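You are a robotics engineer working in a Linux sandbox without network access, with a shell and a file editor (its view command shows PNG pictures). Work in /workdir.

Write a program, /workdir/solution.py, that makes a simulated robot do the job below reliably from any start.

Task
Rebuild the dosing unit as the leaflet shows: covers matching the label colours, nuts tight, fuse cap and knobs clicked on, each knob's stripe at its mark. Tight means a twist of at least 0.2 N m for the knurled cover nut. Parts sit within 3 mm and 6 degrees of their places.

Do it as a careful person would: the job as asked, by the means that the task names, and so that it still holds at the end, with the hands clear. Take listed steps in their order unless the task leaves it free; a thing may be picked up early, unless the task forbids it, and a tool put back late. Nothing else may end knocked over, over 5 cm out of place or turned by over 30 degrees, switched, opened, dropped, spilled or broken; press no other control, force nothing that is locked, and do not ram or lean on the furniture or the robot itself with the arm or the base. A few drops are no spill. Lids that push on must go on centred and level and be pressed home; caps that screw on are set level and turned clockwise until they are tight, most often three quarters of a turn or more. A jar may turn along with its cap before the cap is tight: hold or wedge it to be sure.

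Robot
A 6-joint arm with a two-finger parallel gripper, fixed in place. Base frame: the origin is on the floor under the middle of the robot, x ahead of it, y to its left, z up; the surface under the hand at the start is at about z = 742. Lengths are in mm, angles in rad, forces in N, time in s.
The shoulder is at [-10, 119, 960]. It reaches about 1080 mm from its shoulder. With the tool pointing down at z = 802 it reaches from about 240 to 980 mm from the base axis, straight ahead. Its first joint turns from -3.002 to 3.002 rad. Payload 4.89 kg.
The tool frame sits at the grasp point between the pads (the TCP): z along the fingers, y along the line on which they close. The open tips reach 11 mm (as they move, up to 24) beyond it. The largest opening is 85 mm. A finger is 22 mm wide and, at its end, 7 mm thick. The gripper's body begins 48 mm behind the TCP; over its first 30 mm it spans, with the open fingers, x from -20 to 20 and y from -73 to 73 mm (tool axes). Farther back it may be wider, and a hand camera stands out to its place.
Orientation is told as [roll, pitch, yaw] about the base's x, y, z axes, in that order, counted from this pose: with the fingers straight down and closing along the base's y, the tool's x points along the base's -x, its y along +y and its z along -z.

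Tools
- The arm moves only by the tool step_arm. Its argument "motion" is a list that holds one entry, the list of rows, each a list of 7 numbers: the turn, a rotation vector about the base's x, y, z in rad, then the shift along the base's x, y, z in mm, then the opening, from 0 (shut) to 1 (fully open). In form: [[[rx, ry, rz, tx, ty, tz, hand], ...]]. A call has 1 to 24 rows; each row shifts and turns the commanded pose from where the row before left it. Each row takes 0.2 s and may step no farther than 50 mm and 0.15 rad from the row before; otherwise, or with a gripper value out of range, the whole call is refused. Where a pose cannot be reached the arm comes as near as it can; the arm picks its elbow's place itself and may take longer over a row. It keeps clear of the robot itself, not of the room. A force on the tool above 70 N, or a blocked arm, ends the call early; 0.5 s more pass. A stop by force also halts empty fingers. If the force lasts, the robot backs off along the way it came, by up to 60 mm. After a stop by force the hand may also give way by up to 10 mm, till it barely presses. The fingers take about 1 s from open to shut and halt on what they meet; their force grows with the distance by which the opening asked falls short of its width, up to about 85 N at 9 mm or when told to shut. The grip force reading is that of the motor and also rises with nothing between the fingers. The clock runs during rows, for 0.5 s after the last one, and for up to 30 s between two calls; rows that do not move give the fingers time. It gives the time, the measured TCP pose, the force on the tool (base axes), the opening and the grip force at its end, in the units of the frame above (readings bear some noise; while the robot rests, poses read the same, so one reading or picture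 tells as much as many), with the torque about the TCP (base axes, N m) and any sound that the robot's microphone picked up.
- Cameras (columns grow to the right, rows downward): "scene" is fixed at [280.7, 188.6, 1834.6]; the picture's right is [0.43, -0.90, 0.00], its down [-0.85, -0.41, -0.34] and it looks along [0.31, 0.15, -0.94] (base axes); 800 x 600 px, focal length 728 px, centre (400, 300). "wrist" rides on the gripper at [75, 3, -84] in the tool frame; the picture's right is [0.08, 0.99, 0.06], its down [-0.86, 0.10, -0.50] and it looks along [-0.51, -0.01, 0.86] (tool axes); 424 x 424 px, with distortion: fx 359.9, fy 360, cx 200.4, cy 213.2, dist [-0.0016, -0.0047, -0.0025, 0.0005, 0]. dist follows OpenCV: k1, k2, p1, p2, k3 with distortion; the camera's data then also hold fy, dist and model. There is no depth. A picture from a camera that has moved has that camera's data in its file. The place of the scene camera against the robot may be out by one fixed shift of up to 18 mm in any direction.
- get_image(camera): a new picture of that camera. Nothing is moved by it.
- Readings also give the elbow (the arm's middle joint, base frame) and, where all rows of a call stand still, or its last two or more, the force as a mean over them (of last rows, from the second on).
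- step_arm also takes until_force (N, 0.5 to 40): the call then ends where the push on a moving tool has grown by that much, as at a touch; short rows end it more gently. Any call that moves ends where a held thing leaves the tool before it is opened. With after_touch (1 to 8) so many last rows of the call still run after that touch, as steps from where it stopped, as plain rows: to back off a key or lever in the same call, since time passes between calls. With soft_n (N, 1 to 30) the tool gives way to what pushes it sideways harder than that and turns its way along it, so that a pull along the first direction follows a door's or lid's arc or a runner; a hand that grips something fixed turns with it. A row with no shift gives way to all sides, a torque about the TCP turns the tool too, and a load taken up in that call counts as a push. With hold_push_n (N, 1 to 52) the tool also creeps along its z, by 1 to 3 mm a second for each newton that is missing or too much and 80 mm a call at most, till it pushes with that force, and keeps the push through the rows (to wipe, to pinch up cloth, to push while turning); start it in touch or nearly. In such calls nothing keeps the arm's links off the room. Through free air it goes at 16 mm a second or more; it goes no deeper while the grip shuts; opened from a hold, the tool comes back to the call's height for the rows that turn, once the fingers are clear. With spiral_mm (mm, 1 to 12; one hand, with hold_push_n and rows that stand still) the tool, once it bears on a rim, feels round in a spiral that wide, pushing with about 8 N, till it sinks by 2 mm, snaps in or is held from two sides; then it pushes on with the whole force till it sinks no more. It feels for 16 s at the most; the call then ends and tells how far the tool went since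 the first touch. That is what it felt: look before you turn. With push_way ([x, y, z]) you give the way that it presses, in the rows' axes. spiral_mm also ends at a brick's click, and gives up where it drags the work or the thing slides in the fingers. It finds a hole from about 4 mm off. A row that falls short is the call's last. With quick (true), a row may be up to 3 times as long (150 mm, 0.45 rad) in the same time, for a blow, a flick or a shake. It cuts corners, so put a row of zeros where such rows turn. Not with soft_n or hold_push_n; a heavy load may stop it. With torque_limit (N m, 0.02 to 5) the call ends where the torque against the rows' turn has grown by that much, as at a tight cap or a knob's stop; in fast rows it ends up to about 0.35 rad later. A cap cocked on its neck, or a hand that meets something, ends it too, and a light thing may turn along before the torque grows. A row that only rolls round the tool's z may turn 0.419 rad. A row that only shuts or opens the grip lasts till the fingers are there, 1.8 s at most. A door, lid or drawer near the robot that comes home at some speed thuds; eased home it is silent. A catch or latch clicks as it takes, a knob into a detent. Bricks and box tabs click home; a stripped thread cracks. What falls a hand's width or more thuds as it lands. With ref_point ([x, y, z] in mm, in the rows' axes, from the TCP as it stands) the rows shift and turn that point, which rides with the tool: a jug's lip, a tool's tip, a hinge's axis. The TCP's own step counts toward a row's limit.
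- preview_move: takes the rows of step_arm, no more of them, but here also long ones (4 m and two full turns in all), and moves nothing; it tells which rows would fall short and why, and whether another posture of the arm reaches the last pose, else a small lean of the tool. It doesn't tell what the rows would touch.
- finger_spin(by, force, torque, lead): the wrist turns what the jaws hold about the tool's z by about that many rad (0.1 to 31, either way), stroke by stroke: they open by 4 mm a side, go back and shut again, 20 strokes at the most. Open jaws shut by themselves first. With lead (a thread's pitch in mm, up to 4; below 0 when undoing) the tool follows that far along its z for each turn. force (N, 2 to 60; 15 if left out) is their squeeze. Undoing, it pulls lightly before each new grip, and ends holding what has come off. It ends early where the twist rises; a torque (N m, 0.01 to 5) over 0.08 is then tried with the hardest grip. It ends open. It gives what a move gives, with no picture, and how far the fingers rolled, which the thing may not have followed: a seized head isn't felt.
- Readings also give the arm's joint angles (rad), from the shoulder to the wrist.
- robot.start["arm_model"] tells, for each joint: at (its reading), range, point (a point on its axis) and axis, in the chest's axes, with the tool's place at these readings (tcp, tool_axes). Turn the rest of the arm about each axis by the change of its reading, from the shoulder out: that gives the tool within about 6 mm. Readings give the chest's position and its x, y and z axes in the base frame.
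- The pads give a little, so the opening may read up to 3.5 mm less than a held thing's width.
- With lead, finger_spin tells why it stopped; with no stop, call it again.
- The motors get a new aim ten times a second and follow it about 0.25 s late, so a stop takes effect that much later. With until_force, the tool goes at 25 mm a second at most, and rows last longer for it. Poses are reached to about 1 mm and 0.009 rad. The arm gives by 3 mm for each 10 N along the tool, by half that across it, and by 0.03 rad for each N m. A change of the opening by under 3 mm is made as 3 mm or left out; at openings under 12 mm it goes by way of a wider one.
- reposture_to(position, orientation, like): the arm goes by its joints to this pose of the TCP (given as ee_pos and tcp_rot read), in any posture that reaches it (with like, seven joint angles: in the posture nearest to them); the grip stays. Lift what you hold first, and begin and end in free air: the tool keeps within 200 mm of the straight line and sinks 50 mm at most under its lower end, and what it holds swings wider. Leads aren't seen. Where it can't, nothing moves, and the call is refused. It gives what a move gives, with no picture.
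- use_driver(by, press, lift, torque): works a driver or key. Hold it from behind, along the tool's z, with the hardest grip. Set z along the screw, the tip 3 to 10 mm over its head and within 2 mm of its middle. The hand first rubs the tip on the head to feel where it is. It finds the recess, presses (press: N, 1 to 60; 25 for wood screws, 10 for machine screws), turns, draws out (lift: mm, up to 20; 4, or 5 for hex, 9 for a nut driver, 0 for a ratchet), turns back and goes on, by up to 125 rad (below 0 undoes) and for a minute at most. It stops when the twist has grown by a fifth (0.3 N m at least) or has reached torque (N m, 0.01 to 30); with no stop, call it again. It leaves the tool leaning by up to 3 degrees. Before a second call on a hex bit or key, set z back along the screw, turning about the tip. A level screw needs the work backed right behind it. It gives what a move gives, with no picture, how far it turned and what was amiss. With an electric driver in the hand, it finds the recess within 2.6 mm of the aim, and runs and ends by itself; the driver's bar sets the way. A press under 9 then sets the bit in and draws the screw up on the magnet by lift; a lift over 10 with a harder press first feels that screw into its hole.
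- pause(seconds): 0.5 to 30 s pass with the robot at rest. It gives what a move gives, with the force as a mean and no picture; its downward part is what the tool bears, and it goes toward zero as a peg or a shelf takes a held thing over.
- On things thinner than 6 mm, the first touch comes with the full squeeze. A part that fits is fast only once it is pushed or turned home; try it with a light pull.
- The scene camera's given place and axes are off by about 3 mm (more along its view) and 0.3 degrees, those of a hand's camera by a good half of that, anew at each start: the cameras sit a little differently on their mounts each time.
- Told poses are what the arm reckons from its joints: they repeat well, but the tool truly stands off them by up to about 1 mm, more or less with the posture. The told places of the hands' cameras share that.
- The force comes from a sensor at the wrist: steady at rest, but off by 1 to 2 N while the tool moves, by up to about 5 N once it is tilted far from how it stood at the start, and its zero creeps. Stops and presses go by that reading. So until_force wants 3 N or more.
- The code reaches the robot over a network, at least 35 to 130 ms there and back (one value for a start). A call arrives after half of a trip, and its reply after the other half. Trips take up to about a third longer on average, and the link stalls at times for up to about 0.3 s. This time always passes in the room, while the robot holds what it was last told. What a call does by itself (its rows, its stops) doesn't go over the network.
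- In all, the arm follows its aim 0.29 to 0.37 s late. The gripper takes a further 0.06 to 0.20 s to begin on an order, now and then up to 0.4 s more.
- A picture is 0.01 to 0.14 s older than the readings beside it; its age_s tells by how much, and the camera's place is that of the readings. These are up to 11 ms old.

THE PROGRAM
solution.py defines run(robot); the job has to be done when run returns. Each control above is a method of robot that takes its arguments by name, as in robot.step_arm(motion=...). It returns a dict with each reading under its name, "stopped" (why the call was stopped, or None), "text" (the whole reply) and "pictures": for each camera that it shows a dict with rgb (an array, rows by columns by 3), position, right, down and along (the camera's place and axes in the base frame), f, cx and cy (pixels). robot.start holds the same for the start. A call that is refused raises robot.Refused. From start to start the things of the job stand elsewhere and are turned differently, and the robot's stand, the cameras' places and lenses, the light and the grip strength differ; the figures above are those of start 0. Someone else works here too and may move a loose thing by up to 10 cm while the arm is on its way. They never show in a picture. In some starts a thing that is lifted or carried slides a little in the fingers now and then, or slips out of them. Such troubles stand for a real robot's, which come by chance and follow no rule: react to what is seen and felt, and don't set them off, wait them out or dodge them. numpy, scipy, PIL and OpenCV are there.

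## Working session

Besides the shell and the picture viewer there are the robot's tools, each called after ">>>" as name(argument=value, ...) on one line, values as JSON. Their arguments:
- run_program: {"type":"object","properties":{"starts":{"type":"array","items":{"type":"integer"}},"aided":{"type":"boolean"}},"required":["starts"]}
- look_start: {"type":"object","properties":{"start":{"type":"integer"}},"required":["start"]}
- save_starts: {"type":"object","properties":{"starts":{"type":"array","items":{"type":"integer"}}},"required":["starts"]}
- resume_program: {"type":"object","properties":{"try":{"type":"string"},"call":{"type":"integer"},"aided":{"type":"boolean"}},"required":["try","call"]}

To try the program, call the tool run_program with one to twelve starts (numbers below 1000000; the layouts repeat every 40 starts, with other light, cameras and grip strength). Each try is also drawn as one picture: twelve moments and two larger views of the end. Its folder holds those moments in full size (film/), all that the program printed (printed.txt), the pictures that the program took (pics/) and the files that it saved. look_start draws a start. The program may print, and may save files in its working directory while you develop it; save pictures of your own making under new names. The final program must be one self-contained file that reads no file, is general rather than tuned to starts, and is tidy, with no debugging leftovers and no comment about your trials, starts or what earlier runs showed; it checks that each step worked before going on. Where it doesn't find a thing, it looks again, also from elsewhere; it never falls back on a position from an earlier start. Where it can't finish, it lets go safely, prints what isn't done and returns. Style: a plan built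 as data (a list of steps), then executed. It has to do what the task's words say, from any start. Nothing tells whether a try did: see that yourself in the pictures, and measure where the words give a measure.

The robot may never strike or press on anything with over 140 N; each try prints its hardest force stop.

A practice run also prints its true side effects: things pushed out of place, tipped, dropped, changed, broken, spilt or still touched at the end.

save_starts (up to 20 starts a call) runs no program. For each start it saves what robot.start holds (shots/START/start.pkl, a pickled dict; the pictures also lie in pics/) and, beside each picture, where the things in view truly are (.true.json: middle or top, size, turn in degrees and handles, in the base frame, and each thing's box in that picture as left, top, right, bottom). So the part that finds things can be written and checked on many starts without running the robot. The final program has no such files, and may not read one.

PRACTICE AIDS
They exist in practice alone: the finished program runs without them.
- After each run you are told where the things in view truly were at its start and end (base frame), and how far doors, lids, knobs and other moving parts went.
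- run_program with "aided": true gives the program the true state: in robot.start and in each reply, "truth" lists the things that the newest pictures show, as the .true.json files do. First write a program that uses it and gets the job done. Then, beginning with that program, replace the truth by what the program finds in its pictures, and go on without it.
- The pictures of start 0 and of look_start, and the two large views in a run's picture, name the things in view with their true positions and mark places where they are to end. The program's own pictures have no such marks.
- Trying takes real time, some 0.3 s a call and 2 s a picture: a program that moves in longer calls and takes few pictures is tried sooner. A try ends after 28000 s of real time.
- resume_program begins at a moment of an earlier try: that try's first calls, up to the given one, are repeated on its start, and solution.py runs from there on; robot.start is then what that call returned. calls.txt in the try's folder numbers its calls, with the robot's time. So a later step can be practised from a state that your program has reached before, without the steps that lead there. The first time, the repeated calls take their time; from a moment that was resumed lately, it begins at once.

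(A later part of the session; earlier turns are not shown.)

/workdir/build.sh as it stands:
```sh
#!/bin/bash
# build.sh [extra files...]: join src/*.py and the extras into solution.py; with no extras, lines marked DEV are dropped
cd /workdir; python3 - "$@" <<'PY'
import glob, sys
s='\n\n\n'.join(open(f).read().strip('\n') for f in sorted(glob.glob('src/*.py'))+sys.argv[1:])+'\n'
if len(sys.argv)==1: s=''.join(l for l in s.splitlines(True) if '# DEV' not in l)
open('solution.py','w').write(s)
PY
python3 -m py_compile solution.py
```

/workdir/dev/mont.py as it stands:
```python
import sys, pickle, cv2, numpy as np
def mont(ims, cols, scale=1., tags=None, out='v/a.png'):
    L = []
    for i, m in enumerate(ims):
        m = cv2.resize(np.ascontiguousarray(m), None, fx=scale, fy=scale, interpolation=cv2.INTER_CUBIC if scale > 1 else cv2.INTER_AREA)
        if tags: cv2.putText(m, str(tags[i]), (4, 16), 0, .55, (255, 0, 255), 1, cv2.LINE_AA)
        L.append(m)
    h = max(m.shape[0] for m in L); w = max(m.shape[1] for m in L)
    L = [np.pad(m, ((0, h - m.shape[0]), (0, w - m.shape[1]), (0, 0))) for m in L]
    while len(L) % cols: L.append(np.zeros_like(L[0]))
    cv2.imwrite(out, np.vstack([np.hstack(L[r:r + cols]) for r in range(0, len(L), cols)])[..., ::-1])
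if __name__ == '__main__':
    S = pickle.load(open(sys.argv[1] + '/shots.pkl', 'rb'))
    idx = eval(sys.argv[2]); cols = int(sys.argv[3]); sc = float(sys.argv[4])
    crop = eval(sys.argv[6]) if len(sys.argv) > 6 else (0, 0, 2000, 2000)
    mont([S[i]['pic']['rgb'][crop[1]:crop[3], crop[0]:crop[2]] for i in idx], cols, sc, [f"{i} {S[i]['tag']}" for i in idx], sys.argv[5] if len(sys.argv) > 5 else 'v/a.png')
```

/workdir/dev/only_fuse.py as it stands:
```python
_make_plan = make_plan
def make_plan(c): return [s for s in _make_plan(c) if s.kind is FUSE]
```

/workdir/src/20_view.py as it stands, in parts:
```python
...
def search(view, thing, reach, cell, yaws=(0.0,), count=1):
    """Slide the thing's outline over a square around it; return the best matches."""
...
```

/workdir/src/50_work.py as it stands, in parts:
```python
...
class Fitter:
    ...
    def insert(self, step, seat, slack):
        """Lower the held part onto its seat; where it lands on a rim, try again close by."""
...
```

>>> run_program(starts=[3000,3003,3006,3009,3012,3015,3018,3022,3025,3033,2077,2117])

```text
start 3000: the program ran to its end; ended at 2253 s after 591 calls; force stops 0; side effects: none; picture: runs/042_start3000/film.png
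truly, at the start (base frame, mm): white dosing unit middle [569.0, 346.0, 787.0], turned 67.0 degrees; cream squeeze tube middle [781.0, 129.0, 756.0], turned 43.0 degrees; orange roller hub middle [569.0, 561.0, 759.0], turned -30.0 degrees; red pump cover middle [692.0, 624.0, 757.0], turned 149.0 degrees; cream squeeze tube middle [566.0, 635.0, 757.0], turned -162.0 degrees; orange roller hub middle [451.0, 752.0, 759.0], turned -56.0 degrees; blue pump cover middle [585.0, 759.0, 757.0], turned 27.0 degrees; cream squeeze tube middle [710.0, 78.0, 756.0], turned -73.0 degrees; orange roller hub middle [834.0, 32.0, 759.0], turned 54.0 degrees; yellow pump cover middle [683.0, 733.0, 757.0], turned -120.0 degrees; ceramic fuse middle [548.0, -94.0, 760.0], turned 4.0 degrees; knurled cover nut middle [478.0, 677.0, 753.0], turned -57.0 degrees; knurled cover nut middle [473.0, 617.0, 753.0], turned -80.0 degrees; black speed knob middle [738.0, 12.0, 754.0], turned -103.0 degrees; knurled cover nut middle [482.0, 576.0, 753.0], turned -21.0 degrees; knurled cover nut middle [566.0, 98.0, 753.0], turned 152.0 degrees
truly, at the end (base frame, mm): white dosing unit middle [568.0, 346.0, 787.0], turned 67.0 degrees; cream squeeze tube middle [586.0, 441.0, 811.0], turned 67.0 degrees; red pump cover middle [504.0, 272.0, 826.0], turned 67.0 degrees; cream squeeze tube middle [515.0, 268.0, 811.0], turned 67.0 degrees; blue pump cover middle [540.0, 358.0, 826.0], turned 67.0 degrees; cream squeeze tube middle [550.0, 354.0, 811.0], turned 67.0 degrees; yellow pump cover middle [576.0, 444.0, 826.0], turned -113.0 degrees; knurled cover nut middle [540.0, 417.0, 827.0], turned 17.0 degrees; knurled cover nut middle [611.0, 471.0, 827.0], turned -12.0 degrees; black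 speed knob middle [654.0, 411.0, 808.0], turned 69.0 degrees; knurled cover nut middle [575.0, 385.0, 827.0], turned 97.0 degrees; knurled cover nut middle [468.0, 245.0, 827.0], turned -26.0 degrees; black speed knob middle [618.0, 325.0, 808.0], turned 66.0 degrees; knurled cover nut middle [539.0, 299.0, 827.0], turned -157.0 degrees; knurled cover nut middle [504.0, 331.0, 827.0], turned -98.0 degrees; black speed knob middle [583.0, 239.0, 808.0], turned 68.0 degrees
The nut holds 0.33 N m.
The nut holds 0.36 N m.
The nut holds 0.36 N m.
The nut holds 0.36 N m.
The nut holds 0.36 N m.
The nut holds 0.36 N m.
The dosing unit is rebuilt.

start 3003: the program ran to its end; ended at 1888 s after 556 calls; force stops 0; side effects: none; picture: runs/042_start3003/film.png
truly, at the start (base frame, mm): white dosing unit middle [465.0, 355.0, 779.0], turned -11.0 degrees; cream squeeze tube middle [430.0, 790.0, 746.0], turned -60.0 degrees; orange roller hub middle [484.0, 636.0, 749.0], turned -171.0 degrees; red pump cover middle [535.0, 798.0, 746.0], turned -17.0 degrees; cream squeeze tube middle [461.0, 708.0, 746.0], turned 97.0 degrees; orange roller hub middle [337.0, 784.0, 749.0], turned 40.0 degrees; blue pump cover middle [596.0, 698.0, 746.0], turned 106.0 degrees; cream squeeze tube middle [722.0, 139.0, 746.0], turned 74.0 degrees; orange roller hub middle [736.0, 23.0, 749.0], turned 104.0 degrees; yellow pump cover middle [598.0, 142.0, 746.0], turned 40.0 degrees; ceramic fuse middle [461.0, -58.0, 755.0], turned -26.0 degrees; knurled cover nut middle [358.0, 731.0, 742.0], turned 63.0 degrees; knurled cover nut middle [362.0, 671.0, 742.0], turned -60.0 degrees; black speed knob middle [625.0, 77.0, 744.0], turned -110.0 degrees;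 knurled cover nut middle [466.0, 88.0, 742.0], turned -56.0 degrees; black speed knob middle [655.0, 9.0, 744.0], turned -116.0 degrees
truly, at the end (base frame, mm): white dosing unit middle [464.0, 355.0, 779.0], turned -11.0 degrees; cream squeeze tube middle [566.0, 357.0, 805.0], turned -11.0 degrees; red pump cover middle [371.0, 407.0, 822.0], turned -11.0 degrees; cream squeeze tube middle [468.0, 376.0, 805.0], turned -12.0 degrees; blue pump cover middle [470.0, 388.0, 822.0], turned 169.0 degrees; cream squeeze tube middle [370.0, 395.0, 805.0], turned -11.0 degrees; yellow pump cover middle [569.0, 369.0, 822.0], turned -11.0 degrees; knurled cover nut middle [605.0, 338.0, 823.0], turned 126.0 degrees; knurled cover nut middle [532.0, 400.0, 823.0], turned -74.0 degrees; black speed knob middle [453.0, 298.0, 802.0], turned -10.0 degrees; knurled cover nut middle [506.0, 356.0, 823.0], turned -55.0 degrees; knurled cover nut middle [408.0, 375.0, 823.0], turned 30.0 degrees; black speed knob middle [551.0, 279.0, 802.0], turned -10.0 degrees; knurled cover nut middle [335.0, 438.0, 823.0], turned -21.0 degrees; knurled cover nut middle [434.0, 419.0, 823.0], turned -163.0 degrees; black speed knob middle [354.0, 316.0, 802.0], turned -10.0 degrees
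The nut holds 0.37 N m.
The nut holds 0.38 N m.
The nut holds 0.53 N m.
The nut holds 0.56 N m.
The nut holds 0.37 N m.
The nut holds 0.40 N m.
The dosing unit is rebuilt.

start 3006: the program ran to its end; ended at 2101 s after 610 calls; force stops 0; side effects: none; picture: runs/042_start3006/film.png
truly, at the start (base frame, mm): white dosing unit middle [655.0, 264.0, 773.0], turned -142.0 degrees; cream squeeze tube middle [724.0, 715.0, 744.0], turned 145.0 degrees; orange roller hub middle [675.0, 497.0, 747.0], turned -126.0 degrees; red pump cover middle [614.0, 674.0, 744.0], turned -174.0 degrees; cream squeeze tube middle [928.0, 38.0, 744.0], turned -162.0 degrees; orange roller hub middle [506.0, 647.0, 747.0], turned 179.0 degrees; blue pump cover middle [651.0, 583.0, 744.0], turned 13.0 degrees; cream squeeze tube middle [792.0, 600.0, 744.0], turned -42.0 degrees; orange roller hub middle [907.0, -42.0, 747.0], turned -42.0 degrees; yellow pump cover middle [803.0, 60.0, 744.0], turned 71.0 degrees; ceramic fuse middle [661.0, -20.0, 752.0], turned -16.0 degrees; knurled cover nut middle [539.0, 598.0, 740.0], turned 65.0 degrees; knurled cover nut middle [569.0, 555.0, 740.0], turned 44.0 degrees; black speed knob middle [836.0, 9.0, 742.0], turned -60.0 degrees; knurled cover nut middle [591.0, 457.0, 740.0], turned 12.0 degrees; knurled cover nut middle [747.0, 100.0, 740.0], turned -135.0 degrees
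truly, at the end (base frame, mm): white dosing unit middle [655.0, 263.0, 773.0], turned -142.0 degrees; cream squeeze tube middle [667.0, 249.0, 797.0], turned -142.0 degrees; red pump cover middle [745.0, 296.0, 812.0], turned -142.0 degrees; cream squeeze tube middle [596.0, 193.0, 797.0], turned -143.0 degrees; blue pump cover middle [674.0, 240.0, 812.0], turned 38.0 degrees; cream squeeze tube middle [739.0, 304.0, 797.0], turned -142.0 degrees; yellow pump cover middle [602.0, 184.0, 812.0], turned 38.0 degrees; knurled cover nut middle [559.0, 178.0, 813.0], turned -34.0 degrees; knurled cover nut middle [645.0, 190.0, 813.0], turned -130.0 degrees; black speed knob middle [622.0, 305.0, 795.0], turned -142.0 degrees; knurled cover nut middle [716.0, 246.0, 813.0], turned -102.0 degrees; knurled cover nut middle [788.0, 301.0, 813.0], turned 124.0 degrees; black speed knob middle [551.0, 249.0, 795.0], turned -142.0 degrees; knurled cover nut middle [702.0, 289.0, 813.0], turned -2.0 degrees; knurled cover nut middle [630.0, 234.0, 813.0], turned 8.0 degrees; black speed knob middle [694.0, 361.0, 795.0], turned -142.0 degrees
red cover of the left pump: the red cover is no longer where it was
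The nut holds 0.35 N m.
The nut holds 0.36 N m.
The nut holds 0.36 N m.
The nut holds 0.35 N m.
The nut holds 0.34 N m.
The nut holds 0.33 N m.
The dosing unit is rebuilt.

start 3009: the program ran to its end; ended at 2548 s after 626 calls; force stops 0; side effects: none; picture: runs/042_start3009/film.png
truly, at the start (base frame, mm): white dosing unit middle [525.0, 322.0, 796.0], turned 159.0 degrees; cream squeeze tube middle [623.0, 716.0, 765.0], turned 67.0 degrees; orange roller hub middle [551.0, 558.0, 767.0], turned -8.0 degrees; red pump cover middle [677.0, 566.0, 765.0], turned -108.0 degrees; cream squeeze tube middle [710.0, 82.0, 764.0], turned 13.0 degrees; orange roller hub middle [541.0, 763.0, 767.0], turned -105.0 degrees; blue pump cover middle [711.0, 655.0, 765.0], turned -120.0 degrees; cream squeeze tube middle [626.0, 66.0, 764.0], turned -98.0 degrees; orange roller hub middle [704.0, -26.0, 767.0], turned 175.0 degrees; yellow pump cover middle [582.0, 635.0, 765.0], turned -161.0 degrees; ceramic fuse middle [487.0, -67.0, 772.0], turned 166.0 degrees; knurled cover nut middle [528.0, 695.0, 760.0], turned 160.0 degrees; knurled cover nut middle [482.0, 651.0, 760.0], turned -33.0 degrees; black speed knob middle [622.0, 3.0, 762.0], turned -175.0 degrees; knurled cover nut middle [482.0, 615.0, 760.0], turned -177.0 degrees; knurled cover nut middle [474.0, 101.0, 760.0], turned -23.0 degrees
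truly, at the end (base frame, mm): white dosing unit middle [525.0, 322.0, 796.0], turned 159.0 degrees; cream squeeze tube middle [428.0, 338.0, 821.0], turned 159.0 degrees; red pump cover middle [604.0, 257.0, 837.0], turned 159.0 degrees; cream squeeze tube middle [518.0, 303.0, 821.0], turned 158.0 degrees; blue pump cover middle [513.0, 292.0, 837.0], turned 159.0 degrees; cream squeeze tube middle [608.0, 268.0, 821.0], turned 159.0 degrees; yellow pump cover middle [423.0, 327.0, 837.0], turned 159.0 degrees; knurled cover nut middle [484.0, 328.0, 838.0], turned 82.0 degrees; knurled cover nut middle [452.0, 291.0, 838.0], turned 120.0 degrees; black speed knob middle [546.0, 375.0, 818.0], turned 158.0 degrees; knurled cover nut middle [394.0, 363.0, 838.0], turned -175.0 degrees; knurled cover nut middle [575.0, 293.0, 838.0], turned -97.0 degrees; black speed knob middle [455.0, 410.0, 818.0], turned 159.0 degrees; knurled cover nut middle [542.0, 256.0, 838.0], turned 80.0 degrees; knurled cover nut middle [633.0, 221.0, 838.0], turned 152.0 degrees; black speed knob middle [636.0, 340.0, 818.0], turned 158.0 degrees
tube of the middle pump: the tube is no longer where it was
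The nut holds 0.33 N m.
The nut holds 0.33 N m.
The nut holds 0.38 N m.
The nut holds 0.40 N m.
The nut holds 0.35 N m.
The nut holds 0.34 N m.
The dosing unit is rebuilt.

start 3012: the program ran to its end; ended at 2784 s after 715 calls; force stops 0; side effects: none; picture: runs/042_start3012/film.png
truly, at the start (base frame, mm): white dosing unit middle [631.0, 210.0, 779.0], turned 165.0 degrees; cream squeeze tube middle [915.0, 538.0, 751.0], turned 127.0 degrees; orange roller hub middle [772.0, 425.0, 753.0], turned -41.0 degrees; red pump cover middle [912.0, 426.0, 751.0], turned 115.0 degrees; cream squeeze tube middle [786.0, 528.0, 751.0], turned 27.0 degrees; orange roller hub middle [734.0, 667.0, 753.0], turned 131.0 degrees; blue pump cover middle [831.0, 614.0, 751.0], turned 136.0 degrees; cream squeeze tube middle [876.0, -96.0, 751.0], turned -131.0 degrees; orange roller hub middle [867.0, -176.0, 753.0], turned 105.0 degrees; yellow pump cover middle [764.0, -70.0, 751.0], turned -9.0 degrees; ceramic fuse middle [558.0, -142.0, 754.0], turned 29.0 degrees; knurled cover nut middle [622.0, -128.0, 747.0], turned 93.0 degrees; knurled cover nut middle [729.0, 527.0, 747.0], turned 123.0 degrees; black speed knob middle [731.0, 560.0, 749.0], turned -110.0 degrees; knurled cover nut middle [696.0, 463.0, 747.0], turned 5.0 degrees; knurled cover nut middle [633.0, -53.0, 747.0], turned 61.0 degrees
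truly, at the end (base frame, mm): white dosing unit middle [631.0, 210.0, 779.0], turned 165.0 degrees; cream squeeze tube middle [626.0, 192.0, 802.0], turned 165.0 degrees; red pump cover middle [709.0, 158.0, 817.0], turned 165.0 degrees; cream squeeze tube middle [712.0, 168.0, 802.0], turned 165.0 degrees; blue pump cover middle [624.0, 182.0, 817.0], turned 165.0 degrees; cream squeeze tube middle [540.0, 216.0, 802.0], turned 165.0 degrees; yellow pump cover middle [538.0, 205.0, 817.0], turned -15.0 degrees; knurled cover nut middle [739.0, 128.0, 818.0], turned 84.0 degrees; knurled cover nut middle [508.0, 235.0, 818.0], turned -13.0 degrees; black speed knob middle [645.0, 260.0, 800.0], turned 164.0 degrees; knurled cover nut middle [567.0, 174.0, 818.0], turned 9.0 degrees; knurled cover nut middle [679.0, 188.0, 818.0], turned 7.0 degrees; black speed knob middle [559.0, 283.0, 800.0], turned 165.0 degrees; knurled cover nut middle [593.0, 212.0, 818.0], turned 103.0 degrees; knurled cover nut middle [653.0, 151.0, 818.0], turned 135.0 degrees; black speed knob middle [730.0, 237.0, 800.0], turned 164.0 degrees
The nut holds 0.34 N m.
The nut holds 0.37 N m.
The nut holds 0.37 N m.
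The nut holds 0.35 N m.
The nut holds 0.34 N m.
The nut holds 0.34 N m.
knob of the left pump: the fingers missed the knob
The dosing unit is rebuilt.

start 3015: the program ran to its end; ended at 2663 s after 772 calls; force stops 0; side effects: none; picture: runs/042_start3015/film.png
truly, at the start (base frame, mm): white dosing unit middle [744.0, 151.0, 782.0], turned 166.0 degrees; cream squeeze tube middle [952.0, 563.0, 751.0], turned -81.0 degrees; orange roller hub middle [824.0, 389.0, 753.0], turned 42.0 degrees; red pump cover middle [701.0, -91.0, 751.0], turned 53.0 degrees; cream squeeze tube middle [861.0, 468.0, 751.0], turned 163.0 degrees; orange roller hub middle [764.0, 604.0, 753.0], turned 27.0 degrees; blue pump cover middle [952.0, 425.0, 751.0], turned 101.0 degrees; cream squeeze tube middle [794.0, -131.0, 751.0], turned 120.0 degrees; orange roller hub middle [777.0, -215.0, 754.0], turned -70.0 degrees; yellow pump cover middle [853.0, 577.0, 751.0], turned -27.0 degrees; ceramic fuse middle [537.0, -180.0, 759.0], turned 111.0 degrees; knurled cover nut middle [755.0, 548.0, 747.0], turned 100.0 degrees; knurled cover nut middle [771.0, 461.0, 747.0], turned 55.0 degrees; black speed knob middle [700.0, -167.0, 749.0], turned -146.0 degrees; knurled cover nut middle [774.0, 411.0, 747.0], turned -102.0 degrees; knurled cover nut middle [525.0, -29.0, 743.0], turned -165.0 degrees
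truly, at the end (base frame, mm): white dosing unit middle [743.0, 153.0, 782.0], turned 166.0 degrees; cream squeeze tube middle [645.0, 155.0, 807.0], turned 166.0 degrees; red pump cover middle [827.0, 99.0, 822.0], turned -13.0 degrees; cream squeeze tube middle [739.0, 133.0, 807.0], turned 166.0 degrees; blue pump cover middle [736.0, 122.0, 822.0], turned 166.0 degrees; cream squeeze tube middle [831.0, 110.0, 807.0], turned 166.0 degrees; yellow pump cover middle [643.0, 144.0, 822.0], turned -14.0 degrees; knurled cover nut middle [676.0, 113.0, 823.0], turned 93.0 degrees; knurled cover nut middle [702.0, 153.0, 823.0], turned 153.0 degrees; black speed knob middle [756.0, 206.0, 804.0], turned 165.0 degrees; knurled cover nut middle [768.0, 90.0, 823.0], turned -68.0 degrees; knurled cover nut middle [795.0, 131.0, 823.0], turned 87.0 degrees; black speed knob middle [664.0, 229.0, 804.0], turned 165.0 degrees; knurled cover nut middle [610.0, 176.0, 823.0], turned -29.0 degrees; knurled cover nut middle [860.0, 67.0, 823.0], turned 82.0 degrees; black speed knob middle [848.0, 184.0, 804.0], turned 168.0 degrees
red cover of the left pump: the red cover is no longer where it was
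rear nut of the left pump: the arm was stopped (stopped in row 5: the held thing left the tool; the commanded pose is now the measured one)
The nut holds 0.36 N m.
The nut holds 0.36 N m.
The nut holds 0.39 N m.
The nut holds 0.34 N m.
The nut holds 0.33 N m.
The nut holds 0.34 N m.
The dosing unit is rebuilt.

start 3018: the program ran to its end; ended at 2241 s after 573 calls; force stops 0; side effects: none; picture: runs/042_start3018/film.png
truly, at the start (base frame, mm): white dosing unit middle [646.0, 196.0, 787.0], turned 161.0 degrees; cream squeeze tube middle [774.0, -151.0, 757.0], turned 50.0 degrees; orange roller hub middle [719.0, 396.0, 759.0], turned 157.0 degrees; red pump cover middle [767.0, 548.0, 757.0], turned -132.0 degrees; cream squeeze tube middle [850.0, 415.0, 757.0], turned -5.0 degrees; orange roller hub middle [692.0, 573.0, 759.0], turned 121.0 degrees; blue pump cover middle [768.0, 464.0, 757.0], turned -109.0 degrees; cream squeeze tube middle [697.0, -89.0, 757.0], turned 50.0 degrees; orange roller hub middle [728.0, -226.0, 759.0], turned 98.0 degrees; yellow pump cover middle [863.0, 512.0, 757.0], turned 136.0 degrees; ceramic fuse middle [505.0, -191.0, 765.0], turned -103.0 degrees; knurled cover nut middle [650.0, 548.0, 753.0], turned -164.0 degrees; knurled cover nut middle [654.0, 460.0, 753.0], turned 96.0 degrees; black speed knob middle [605.0, -178.0, 754.0], turned 18.0 degrees; knurled cover nut middle [654.0, 410.0, 753.0], turned -158.0 degrees; knurled cover nut middle [574.0, -23.0, 753.0], turned -124.0 degrees
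truly, at the end (base frame, mm): white dosing unit middle [646.0, 196.0, 787.0], turned 161.0 degrees; cream squeeze tube middle [554.0, 208.0, 811.0], turned 160.0 degrees; red pump cover middle [724.0, 136.0, 826.0], turned 161.0 degrees; cream squeeze tube middle [727.0, 147.0, 811.0], turned 161.0 degrees; blue pump cover middle [637.0, 167.0, 826.0], turned 160.0 degrees; cream squeeze tube middle [641.0, 177.0, 811.0], turned 161.0 degrees; yellow pump cover middle [550.0, 198.0, 826.0], turned 161.0 degrees; knurled cover nut middle [520.0, 231.0, 827.0], turned -136.0 degrees; knurled cover nut middle [578.0, 164.0, 827.0], turned 44.0 degrees; black speed knob middle [664.0, 247.0, 808.0], turned 160.0 degrees; knurled cover nut middle [607.0, 200.0, 827.0], turned 131.0 degrees; knurled cover nut middle [695.0, 170.0, 827.0], turned 175.0 degrees; black speed knob middle [751.0, 216.0, 808.0], turned 160.0 degrees; knurled cover nut middle [665.0, 133.0, 827.0], turned 18.0 degrees; knurled cover nut middle [752.0, 102.0, 827.0], turned 134.0 degrees; black speed knob middle [577.0, 277.0, 808.0], turned 161.0 degrees
The nut holds 0.34 N m.
The nut holds 0.34 N m.
The nut holds 0.42 N m.
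The nut holds 0.47 N m.
The nut holds 0.35 N m.
The nut holds 0.39 N m.
The dosing unit is rebuilt.

start 3022: the program ran to its end; ended at 1999 s after 598 calls; force stops 0; side effects: none; picture: runs/042_start3022/film.png
truly, at the start (base frame, mm): white dosing unit middle [600.0, 301.0, 778.0], turned 22.0 degrees; cream squeeze tube middle [499.0, 626.0, 749.0], turned -25.0 degrees; orange roller hub middle [542.0, 571.0, 752.0], turned 133.0 degrees; red pump cover middle [896.0, 147.0, 749.0], turned -5.0 degrees; cream squeeze tube middle [516.0, 766.0, 749.0], turned -12.0 degrees; orange roller hub middle [322.0, 607.0, 752.0], turned -131.0 degrees; blue pump cover middle [404.0, 665.0, 749.0], turned -136.0 degrees; cream squeeze tube middle [812.0, 119.0, 749.0], turned -159.0 degrees; orange roller hub middle [923.0, 76.0, 752.0], turned 4.0 degrees; yellow pump cover middle [592.0, 667.0, 749.0], turned -110.0 degrees; ceramic fuse middle [734.0, -118.0, 753.0], turned 148.0 degrees; knurled cover nut middle [380.0, 590.0, 746.0], turned -9.0 degrees; knurled cover nut middle [425.0, 533.0, 746.0], turned -170.0 degrees; black speed knob middle [864.0, -3.0, 747.0], turned 103.0 degrees; knurled cover nut middle [471.0, 501.0, 746.0], turned -113.0 degrees; knurled cover nut middle [682.0, 62.0, 746.0], turned 51.0 degrees
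truly, at the end (base frame, mm): white dosing unit middle [601.0, 302.0, 778.0], turned 21.0 degrees; cream squeeze tube middle [595.0, 320.0, 802.0], turned 21.0 degrees; red pump cover middle [507.0, 297.0, 817.0], turned 21.0 degrees; cream squeeze tube middle [677.0, 352.0, 802.0], turned 21.0 degrees; blue pump cover middle [590.0, 330.0, 817.0], turned -159.0 degrees; cream squeeze tube middle [511.0, 286.0, 802.0], turned 21.0 degrees; yellow pump cover middle [674.0, 362.0, 817.0], turned -159.0 degrees; knurled cover nut middle [548.0, 336.0, 818.0], turned -75.0 degrees; knurled cover nut middle [464.0, 303.0, 818.0], turned 73.0 degrees; black speed knob middle [704.0, 285.0, 799.0], turned 22.0 degrees; knurled cover nut middle [549.0, 290.0, 818.0], turned 103.0 degrees; knurled cover nut middle [633.0, 323.0, 818.0], turned -5.0 degrees; black speed knob middle [537.0, 220.0, 799.0], turned 22.0 degrees; knurled cover nut middle [631.0, 369.0, 818.0], turned 138.0 degrees; knurled cover nut middle [716.0, 356.0, 818.0], turned -142.0 degrees; black speed knob middle [620.0, 253.0, 799.0], turned 23.0 degrees
The nut holds 0.34 N m.
The nut holds 0.36 N m.
rear nut of the middle pump: the nut is no longer where it was
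The nut holds 0.38 N m.
The nut holds 0.35 N m.
The nut holds 0.38 N m.
The nut holds 0.34 N m.
The dosing unit is rebuilt.

start 3025: the program ran to its end; ended at 2274 s after 587 calls; force stops 0; side effects: none; picture: runs/042_start3025/film.png
truly, at the start (base frame, mm): white dosing unit middle [774.0, 59.0, 791.0], turned -104.0 degrees; cream squeeze tube middle [878.0, 430.0, 760.0], turned -75.0 degrees; orange roller hub middle [851.0, 254.0, 762.0], turned 93.0 degrees; red pump cover middle [833.0, 331.0, 760.0], turned -3.0 degrees; cream squeeze tube middle [958.0, 368.0, 760.0], turned -174.0 degrees; orange roller hub middle [797.0, 439.0, 762.0], turned 100.0 degrees; blue pump cover middle [872.0, -218.0, 760.0], turned -94.0 degrees; cream squeeze tube middle [776.0, -200.0, 760.0], turned -62.0 degrees; orange roller hub middle [827.0, -307.0, 762.0], turned 170.0 degrees; yellow pump cover middle [943.0, 267.0, 760.0], turned 80.0 degrees; ceramic fuse middle [627.0, -278.0, 768.0], turned 69.0 degrees; knurled cover nut middle [773.0, 404.0, 756.0], turned -135.0 degrees; knurled cover nut middle [765.0, 325.0, 756.0], turned 67.0 degrees; black speed knob middle [782.0, -281.0, 757.0], turned 39.0 degrees; knurled cover nut middle [741.0, 297.0, 756.0], turned 37.0 degrees; knurled cover nut middle [677.0, -128.0, 756.0], turned -3.0 degrees
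truly, at the end (base frame, mm): white dosing unit middle [773.0, 59.0, 791.0], turned -104.0 degrees; cream squeeze tube middle [816.0, 148.0, 815.0], turned -104.0 degrees; red pump cover middle [827.0, 144.0, 831.0], turned -104.0 degrees; cream squeeze tube middle [793.0, 55.0, 815.0], turned -104.0 degrees; blue pump cover middle [804.0, 52.0, 831.0], turned -104.0 degrees; cream squeeze tube middle [771.0, -37.0, 815.0], turned -104.0 degrees; yellow pump cover middle [781.0, -40.0, 831.0], turned 76.0 degrees; knurled cover nut middle [813.0, -8.0, 832.0], turned -57.0 degrees; knurled cover nut middle [773.0, 19.0, 832.0], turned 8.0 degrees; black speed knob middle [720.0, 73.0, 813.0], turned -104.0 degrees; knurled cover nut middle [836.0, 85.0, 832.0], turned 21.0 degrees; knurled cover nut middle [795.0, 111.0, 832.0], turned 155.0 degrees; black speed knob middle [697.0, -20.0, 813.0], turned -103.0 degrees; knurled cover nut middle [750.0, -73.0, 832.0], turned 143.0 degrees; knurled cover nut middle [859.0, 177.0, 832.0], turned -18.0 degrees; black speed knob middle [742.0, 165.0, 813.0], turned -104.0 degrees
The nut holds 0.33 N m.
The nut holds 0.37 N m.
The nut holds 0.33 N m.
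The nut holds 0.35 N m.
The nut holds 0.36 N m.
The nut holds 0.34 N m.
The dosing unit is rebuilt.

start 3033: the program ran to its end; ended at 2134 s after 658 calls; force stops 0; side effects: none; picture: runs/042_start3033/film.png
truly, at the start (base frame, mm): white dosing unit middle [575.0, 398.0, 789.0], turned 89.0 degrees; cream squeeze tube middle [707.0, 172.0, 759.0], turned -150.0 degrees; orange roller hub middle [543.0, 600.0, 762.0], turned -42.0 degrees; red pump cover middle [627.0, 639.0, 760.0], turned -15.0 degrees; cream squeeze tube middle [543.0, 676.0, 760.0], turned 2.0 degrees; orange roller hub middle [443.0, 812.0, 762.0], turned -124.0 degrees; blue pump cover middle [534.0, 783.0, 760.0], turned 106.0 degrees; cream squeeze tube middle [600.0, 182.0, 759.0], turned -56.0 degrees; orange roller hub middle [708.0, 98.0, 762.0], turned -147.0 degrees; yellow pump cover middle [655.0, 784.0, 760.0], turned -111.0 degrees; ceramic fuse middle [556.0, -5.0, 767.0], turned 32.0 degrees; knurled cover nut middle [478.0, 724.0, 756.0], turned 81.0 degrees; knurled cover nut middle [486.0, 656.0, 756.0], turned -35.0 degrees; black speed knob middle [647.0, 113.0, 757.0], turned -103.0 degrees; knurled cover nut middle [472.0, 598.0, 756.0], turned -66.0 degrees; knurled cover nut middle [465.0, 168.0, 755.0], turned 69.0 degrees
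truly, at the end (base frame, mm): white dosing unit middle [573.0, 398.0, 789.0], turned 89.0 degrees; cream squeeze tube middle [556.0, 489.0, 812.0], turned 90.0 degrees; red pump cover middle [542.0, 308.0, 827.0], turned -91.0 degrees; cream squeeze tube middle [553.0, 307.0, 812.0], turned 88.0 degrees; blue pump cover middle [544.0, 398.0, 827.0], turned 89.0 degrees; cream squeeze tube middle [554.0, 399.0, 812.0], turned 89.0 degrees; yellow pump cover middle [544.0, 488.0, 827.0], turned -91.0 degrees; knurled cover nut middle [522.0, 452.0, 828.0], turned 116.0 degrees; knurled cover nut middle [565.0, 435.0, 828.0], turned -3.0 degrees; black speed knob middle [626.0, 397.0, 810.0], turned 90.0 degrees; knurled cover nut middle [521.0, 361.0, 828.0], turned -12.0 degrees; knurled cover nut middle [564.0, 345.0, 828.0], turned 11.0 degrees; black speed knob middle [628.0, 488.0, 810.0], turned 90.0 degrees; knurled cover nut middle [520.0, 270.0, 828.0], turned -56.0 degrees; knurled cover nut middle [567.0, 526.0, 828.0], turned -174.0 degrees; black speed knob middle [625.0, 306.0, 810.0], turned 89.0 degrees
The nut holds 0.33 N m.
The nut holds 0.39 N m.
The nut holds 0.43 N m.
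The nut holds 0.35 N m.
The nut holds 0.38 N m.
The nut holds 0.40 N m.
fuse: the fuse stands 7 mm off its height
fuse: the fuse stands 6 mm off its height
fuse: the fuse stands 2 mm off its height
The dosing unit is rebuilt.

start 2077: the program ran to its end; ended at 2375 s after 663 calls; force stops 0; side effects: none; picture: runs/042_start2077/film.png
truly, at the start (base frame, mm): white dosing unit middle [485.0, 348.0, 790.0], turned 164.0 degrees; cream squeeze tube middle [637.0, 700.0, 761.0], turned -15.0 degrees; orange roller hub middle [531.0, 606.0, 763.0], turned 81.0 degrees; red pump cover middle [635.0, 791.0, 761.0], turned 171.0 degrees; cream squeeze tube middle [531.0, 692.0, 761.0], turned 19.0 degrees; orange roller hub middle [428.0, 772.0, 763.0], turned -179.0 degrees; blue pump cover middle [495.0, 783.0, 761.0], turned 92.0 degrees; cream squeeze tube middle [637.0, 114.0, 760.0], turned -28.0 degrees; orange roller hub middle [738.0, 41.0, 763.0], turned -82.0 degrees; yellow pump cover middle [741.0, 127.0, 760.0], turned 114.0 degrees; ceramic fuse middle [446.0, -86.0, 751.0], turned 91.0 degrees; knurled cover nut middle [440.0, 718.0, 757.0], turned -139.0 degrees; knurled cover nut middle [439.0, 675.0, 757.0], turned -131.0 degrees; black speed knob middle [675.0, 56.0, 758.0], turned -37.0 degrees; knurled cover nut middle [439.0, 610.0, 757.0], turned 167.0 degrees; knurled cover nut middle [512.0, 71.0, 757.0], turned -178.0 degrees
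truly, at the end (base frame, mm): white dosing unit middle [481.0, 344.0, 790.0], turned 164.0 degrees; cream squeeze tube middle [476.0, 325.0, 813.0], turned 164.0 degrees; red pump cover middle [560.0, 290.0, 829.0], turned -16.0 degrees; cream squeeze tube middle [564.0, 301.0, 813.0], turned 164.0 degrees; blue pump cover middle [473.0, 315.0, 829.0], turned -16.0 degrees; cream squeeze tube middle [389.0, 351.0, 813.0], turned 164.0 degrees; yellow pump cover middle [385.0, 340.0, 829.0], turned 164.0 degrees; knurled cover nut middle [416.0, 309.0, 829.0], turned -12.0 degrees; knurled cover nut middle [503.0, 283.0, 829.0], turned -20.0 degrees; black speed knob middle [408.0, 420.0, 811.0], turned 166.0 degrees; knurled cover nut middle [443.0, 346.0, 829.0], turned -46.0 degrees; knurled cover nut middle [590.0, 258.0, 829.0], turned -75.0 degrees; black speed knob middle [496.0, 395.0, 811.0], turned 164.0 degrees; knurled cover nut middle [355.0, 371.0, 829.0], turned -142.0 degrees; knurled cover nut middle [530.0, 321.0, 829.0], turned -102.0 degrees; black speed knob middle [583.0, 370.0, 811.0], turned 164.0 degrees
red cover of the left pump: the red cover is no longer where it was
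The nut holds 0.33 N m.
The nut holds 0.44 N m.
The nut holds 0.34 N m.
The nut holds 0.37 N m.
The nut holds 0.34 N m.
The nut holds 0.40 N m.
The dosing unit is rebuilt.

start 2117: the program ran to its end; ended at 2290 s after 690 calls; force stops 0; side effects: none; picture: runs/042_start2117/film.png
truly, at the start (base frame, mm): white dosing unit middle [485.0, 348.0, 790.0], turned 164.0 degrees; cream squeeze tube middle [637.0, 700.0, 761.0], turned -15.0 degrees; orange roller hub middle [531.0, 606.0, 763.0], turned 81.0 degrees; red pump cover middle [635.0, 791.0, 761.0], turned 171.0 degrees; cream squeeze tube middle [531.0, 692.0, 761.0], turned 19.0 degrees; orange roller hub middle [428.0, 772.0, 763.0], turned -179.0 degrees; blue pump cover middle [495.0, 783.0, 761.0], turned 92.0 degrees; cream squeeze tube middle [637.0, 114.0, 760.0], turned -28.0 degrees; orange roller hub middle [738.0, 41.0, 763.0], turned -82.0 degrees; yellow pump cover middle [741.0, 127.0, 760.0], turned 114.0 degrees; ceramic fuse middle [412.0, -83.0, 751.0], turned 98.0 degrees; knurled cover nut middle [440.0, 718.0, 757.0], turned -139.0 degrees; knurled cover nut middle [439.0, 675.0, 757.0], turned -131.0 degrees; black speed knob middle [675.0, 56.0, 758.0], turned -37.0 degrees; knurled cover nut middle [439.0, 610.0, 757.0], turned 167.0 degrees; knurled cover nut middle [512.0, 71.0, 757.0], turned -178.0 degrees
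truly, at the end (base frame, mm): white dosing unit middle [485.0, 348.0, 790.0], turned 163.0 degrees; cream squeeze tube middle [393.0, 355.0, 813.0], turned 163.0 degrees; red pump cover middle [564.0, 293.0, 829.0], turned 163.0 degrees; cream squeeze tube middle [479.0, 329.0, 813.0], turned 164.0 degrees; blue pump cover middle [477.0, 319.0, 829.0], turned -17.0 degrees; cream squeeze tube middle [566.0, 303.0, 813.0], turned 163.0 degrees; yellow pump cover middle [389.0, 345.0, 829.0], turned 163.0 degrees; ceramic fuse middle [458.0, 413.0, 832.0], turned -68.0 degrees; knurled cover nut middle [419.0, 313.0, 829.0], turned -159.0 degrees; knurled cover nut middle [506.0, 287.0, 829.0], turned 1.0 degrees; black speed knob middle [675.0, 56.0, 758.0], turned -37.0 degrees; knurled cover nut middle [446.0, 350.0, 829.0], turned -14.0 degrees; knurled cover nut middle [593.0, 261.0, 829.0], turned -47.0 degrees; black speed knob middle [657.0, 7.0, 758.0], turned 28.0 degrees; knurled cover nut middle [359.0, 376.0, 829.0], turned -136.0 degrees; knurled cover nut middle [533.0, 324.0, 829.0], turned -128.0 degrees
The nut holds 0.35 N m.
The nut holds 0.36 N m.
The nut holds 0.33 N m.
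The nut holds 0.33 N m.
The nut holds 0.34 N m.
The nut holds 0.34 N m.
fuse: the fuse stands 14 mm off its height
fuse: the fuse stands 13 mm off its height
fuse: the fuse stands 13 mm off its height
fuse: the fuse stands 12 mm off its height
fuse: the fuse stands 12 mm off its height
fuse: the fuse stands 12 mm off its height
fuse: the fuse stands 12 mm off its height
fuse: the fuse stands 12 mm off its height
Stopped, as the fuse could not be fitted.
Not done: fuse, fuse cap, knob of the left pump, knob of the middle pump, knob of the right pump
```

```bash
cd /workdir && ls runs/042_start2117 runs/042_start2117/film && head -3 runs/042_start2117/calls.txt | cut -c1-300; grep -n spiral runs/042_start2117/calls.txt | cut -c1-300; grep -n spiral runs/042_start3033/calls.txt | cut -c1-300; ls runs/042_start2117/pics | grep png | sort -n | tail -8
```

```text
runs/042_start2117:
calls.txt
film
film.png
pics
printed.txt
solution.py

runs/042_start2117/film:
00_0s.png
01_63s.png
02_105s.png
03_177s.png
04_247s.png
05_388s.png
06_629s.png
07_1053s.png
08_1266s.png
09_1595s.png
10_1874s.png
11_2290s.png
1 2.0 s step_arm
2 2.1 s get_image
3 11.5 s step_arm
566_wrist.png
568_wrist.png
570_wrist.png
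573_wrist.png
576_wrist.png
588_wrist.png
591_wrist.png
597_wrist.png
```

View /workdir/runs/042_start2117/film.png

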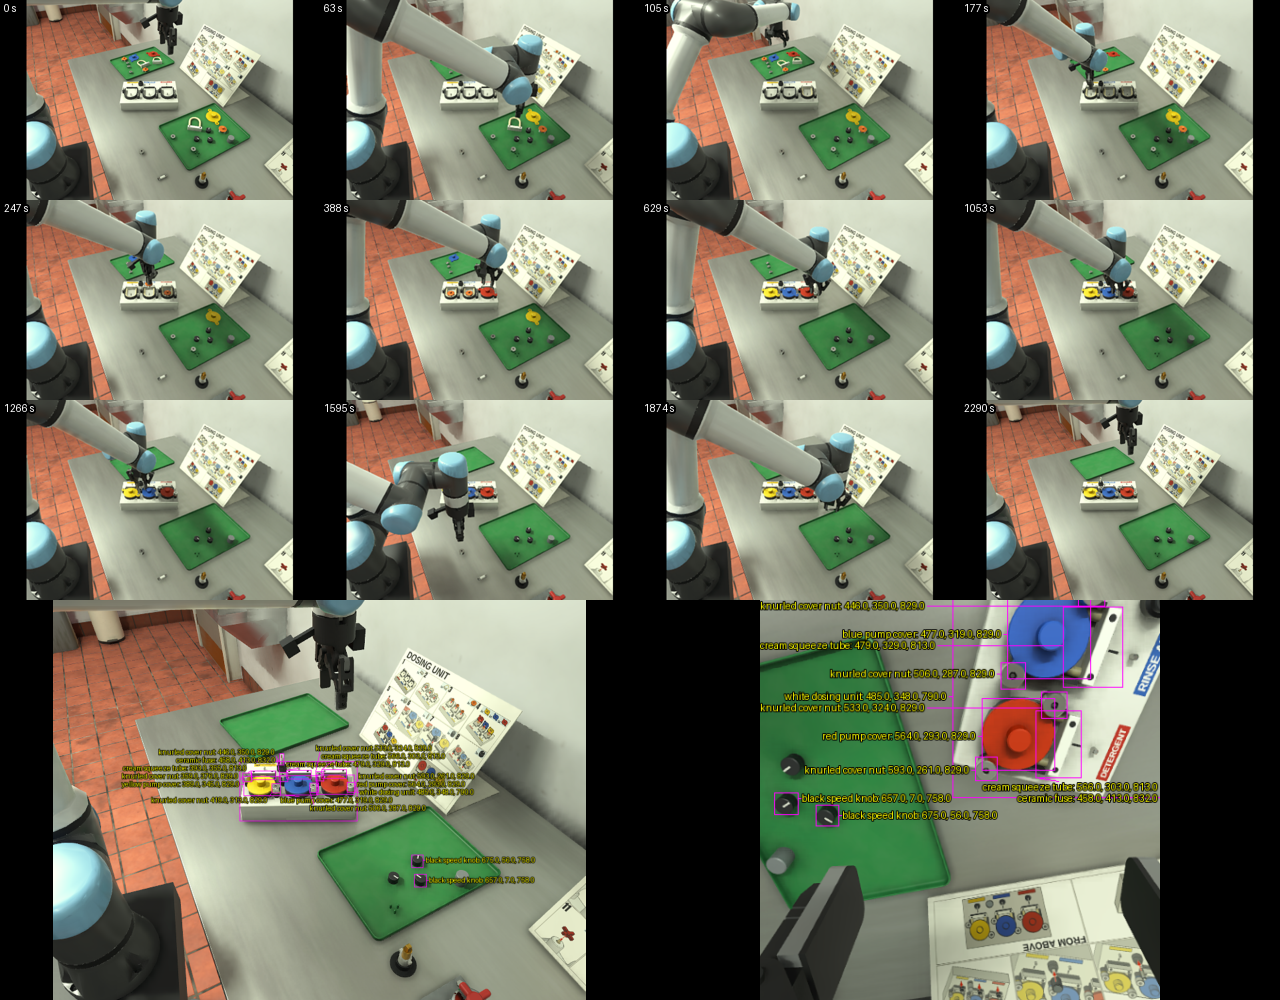

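```bash
cd /workdir && cat > dev/t_fuse.py <<'E'
import glob,re,sys
for f in sorted(glob.glob(f'runs/{sys.argv[1]}*/printed.txt')):
    s=open(f).read()
    m=re.search(r'===== fuse \[.*?(?======|\Z)',s,re.S)
    if not m: continue
    out=[]
    for l in m.group(0).splitlines():
        if l.startswith('touch at'): out.append('T'+re.sub(r'\s+',' ',l[9:l.index(']')+1]))
        if l.startswith('top at'): out.append('top '+l.split()[2])
        if l.startswith('pressed'):
            a=re.findall(r'\[(.*?)\]',l); out.append(f"p{l.split()[1]}:{float(a[0].split()[2]):.0f}N@{float(a[1].split()[2])%100:.1f}")
        if 'spiral' in l: out.append('S')
    print(f[5:-12].replace('_start',':'),' '.join(out)[:230])
E
python3 dev/t_fuse.py '0[1-4]' | tail -48; grep -n "FUSE\b\|HOLDER\|holder" src/10_shapes.py; python3 - <<'E'
import cv2,numpy as np,sys
sys.path.insert(0,'dev')
from mont import mont
ims=[cv2.imread(f'runs/042_start2117/pics/{n}_wrist.png')[...,::-1] for n in (591,597)]
mont([m[100:340,80:320] for m in ims],2,2)
E
```

```text
018:1008 T[-0.56 0.11 22.53] T[-0.36 -0.29 1.63] top -0.5
018:1011 T[-0.35 0.47 21.84] T[ 0.65 0.27 21.94] T[ 0.46 0.62 21.94] T[-1.35 0.97 22.04] T[-1.45 -0.13 21.74] T[-0.95 -1.43 22.04] T[ 0.55 -1.33 22.04] T[ 1.56 -0.68 22.54] T[ 2.06 1.62 23.74] T[-0.04 1.32 22.24] T[ 0.46 2.72 23.44] T[-1.3
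018:1012 T[ 0.29 0.54 20.78] T[ 0.69 -0.16 21.08] T[ 0.39 0.84 20.88] T[-0.01 0.74 18.08] top 17.4 p25:14N@32.1 p40:35N@27.5 top 0.4
018:1013 T[ 0.28 -0.1 19.87] top 19.6 p25:15N@44.2 p40:33N@36.2 top 0.3
018:1014 T[ 0.76 0.41 19.12] top 19.3 p25:15N@50.1 p40:33N@41.0 p52:50N@41.0 p52:52N@41.0 p58:59N@40.9 p62:61N@40.9 top 0.8
018:1015 T[ 0.62 0.54 21.62] T[ 0.62 0.54 18.82] top 19.1 p25:20N@49.1 p40:29N@32.7 top 0.5
018:1037 T[ 0.46 -0.18 18.33] top 0.7
020:1017 
020:1018 T[ 0.29 0.03 21.39] T[ 0.29 0.03 21.29] T[ 1.29 -0.19 22.11] T[ 0.59 0.83 21.99] T[-0.71 0.63 21.29] T[0.33 0.44 0.19] top 0.2
020:1019 
020:1020 
020:1021 T[ 0.91 0.1 18.87] top 18.6 p25:17N@56.4 p40:32N@46.2 top 0.1
022:1022 T[-0.55 -0.65 17.37] top 15.4 p25:13N@26.3 top -0.0
022:1023 T[ 0.63 -0.03 21.42] T[ 1.21 -0.3 21.72] T[ 0.51 0.6 21.72] T[-0.09 1.2 21.42] T[-0.6 0.37 21.52] T[-0.07 -1.21 21.62] T[ 1.01 -0.4 21.72] T[ 2.01 -0.2 22.52] T[ 1.31 0.9 22.02] T[ 0.68 1.21 21.82] T[-1.05 1.39 21.52] T[-0.85 0.99
022:1024 T[ 0.01 0.66 21.9 ] T[ 0.78 0.2 22.06] T[ 0.57 0.63 21.77] T[-0.83 0.73 21.27] T[-0.68 0.34 19.98] T[-0.5 0.2 15.8] top 14.4 p25:19N@34.6 p40:32N@24.4 top -0.0
022:1025 T[ 0.33 -0.88 21.92] T[ 1.38 -0.84 19.12] top 19.5 p25:21N@60.9 p40:36N@57.0 p52:46N@49.6 p52:48N@42.3 p58:50N@41.8 top 0.2
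022:1026 T[ 0.45 0.38 20.32] top 18.9 p25:14N@40.9 p40:33N@33.3 top -0.4
022:1029 T[ 0.87 -0.27 18.28] top 16.0 p25:13N@47.3 p40:35N@45.0 top 0.3
022:1030 T[ 0.27 -0.34 17.28] top 17.9 p25:15N@38.3 p40:34N@32.2 top 0.5
022:1031 T[ 0. -0.53 22.9 ] T[-0.1 -0.53 22.8 ] T[ 0.7 -0.45 23.3 ] T[ 0.6 0.47 23.4 ] T[-0.2 0.57 23. ] T[-0.2 0.47 22.9 ] T[-1.2 0.27 22.6 ] T[-0.3 -0.01 19. ] top 20.3 p25:20N@49.7 p40:31N@38.7 p52:46N@32.5 p52:52N@32.5 p58:56N@32.5 p62
022:1033 T[ 0.08 0.09 18.68] top 18.0 p25:16N@44.9 p40:34N@37.1 top 0.2
022:1034 T[ 0.4 0.04 20.19] top 19.6 p25:16N@57.0 p40:31N@46.1 top -0.4
022:1035 T[ 0.29 0.03 19.25] top 0.4
024:1009 T[ 0.04 -0.08 17.47] top 16.0 p25:13N@47.8 top -0.1
024:1023 S T[ 0.93 -0.2 15.77] top 17.6 p25:20N@47.4 p40:35N@42.4 p52:44N@30.5 top 0.0
024:1027 T[ 0.65 0.23 14.3 ] top 15.7 p25:12N@27.1 top 0.2
024:1029 T[-0.09 0.17 18.83] top 16.2 p25:13N@47.3 p40:35N@44.9 top 0.1
024:1030 S T[ 0.43 -0.58 15.36] top 15.6 p25:17N@38.7 p40:34N@32.4 top 0.7
024:1035 T[-0.16 0.35 18.27] top 0.8
024:1036 T[ 0.45 -0.55 18.49] top 18.3 p25:17N@50.6 p40:32N@40.8 top 0.4
024:1038 S T[-0.29 0.1 15.6 ] top 15.4 p25:21N@49.8 p40:33N@39.5 p52:48N@34.8 top -0.2
024:1039 S T[ 1.74 0.14 18.44] top 18.1 p25:20N@42.5 p40:32N@32.3 p52:46N@26.8 top 0.5
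027:2021 S T[ 3.62 -0.63 17.5 ] top 17.2 p25:21N@63.6 p40:28N@47.1 top -0.2
027:2022 S T[-0.33 2.23 13.19] top 13.6 p25:14N@26.8 p40:36N@26.2 top 0.5
033:2009 T[ 0.31 0.47 19.22] top -0.1
033:2021 S T[-0.32 0.53 17.09] top 16.2 p25:21N@63.8 p40:29N@47.4 top -0.1
033:2023 S T[-0.67 0.3 0.76] top 0.1
033:2024 T[ 0.04 0.56 18.43] top 18.3 p25:19N@39.4 p40:30N@24.8 top 0.1
033:2025 S T[-0.06 0. 17.73] top 19.6 p25:21N@59.7 p40:34N@53.3 p52:44N@41.9 top 0.5
033:2061 T[ 0.23 -0.32 18.04] top 18.6 p25:14N@51.9 p40:34N@46.8 top -0.0
036:117 T[ 0.36 -0.43 -0.36] top 0.5
036:2037 S T[-0.2 -0.58 -0.04] top 0.1
036:277 
037:277 
038:277 S T[0.39 0.15 0.3 ] top 1.2 p25:21N@38.4 p40:38N@38.2 top 0.6
040:1006 
040:1017 S T[ 0.12 0.19 -0.12] top 1.1
040:1033 T[ 0.19 -0.06 18.62] top 18.0 p25:15N@43.1 p40:33N@37.0 top 0.0
50:HOLDER_X = 48.0
69:    solids = [(cylinder(13.9, 0, 13.6, HOLDER_X, KNOB_Y), "dark"),
70:              (cylinder(9.9, 13.6, 23, HOLDER_X, KNOB_Y), "dark")]
156:FUSE = Kind("fuse", fuse_shape(), level=37.5, radius=5.2, height=37.5, hold=(0, 0, 26),
190:        return self.score - (self.kind.threshold if self.upright or self.kind is FUSE else 0.48)
```

View /workdir/v/a.png

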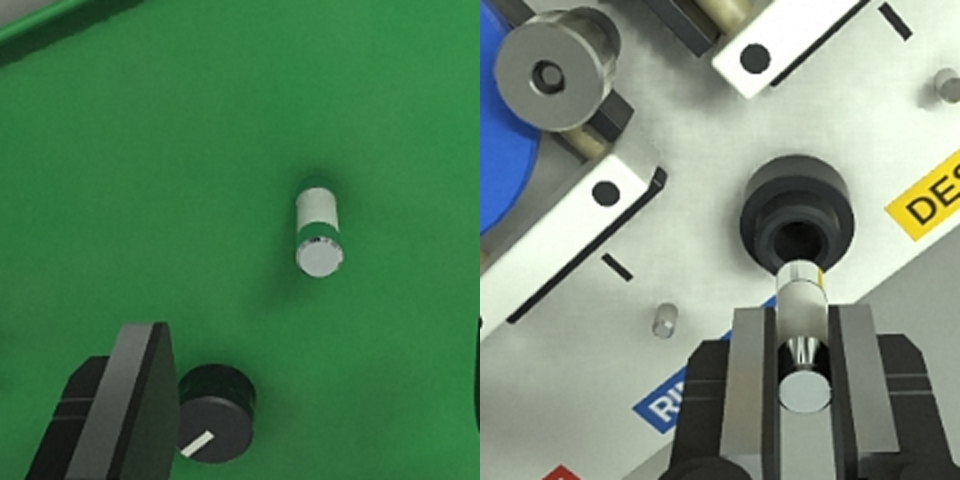

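```bash
cd /workdir && cat > dev/not_final.py <<'E'
_run3 = run
def run(robot):
    _run3(robot)
    raise RuntimeError('test build')
E
./build.sh dev/wrap.py dev/only_fuse.py dev/not_final.py
```

```text
(no output)
```

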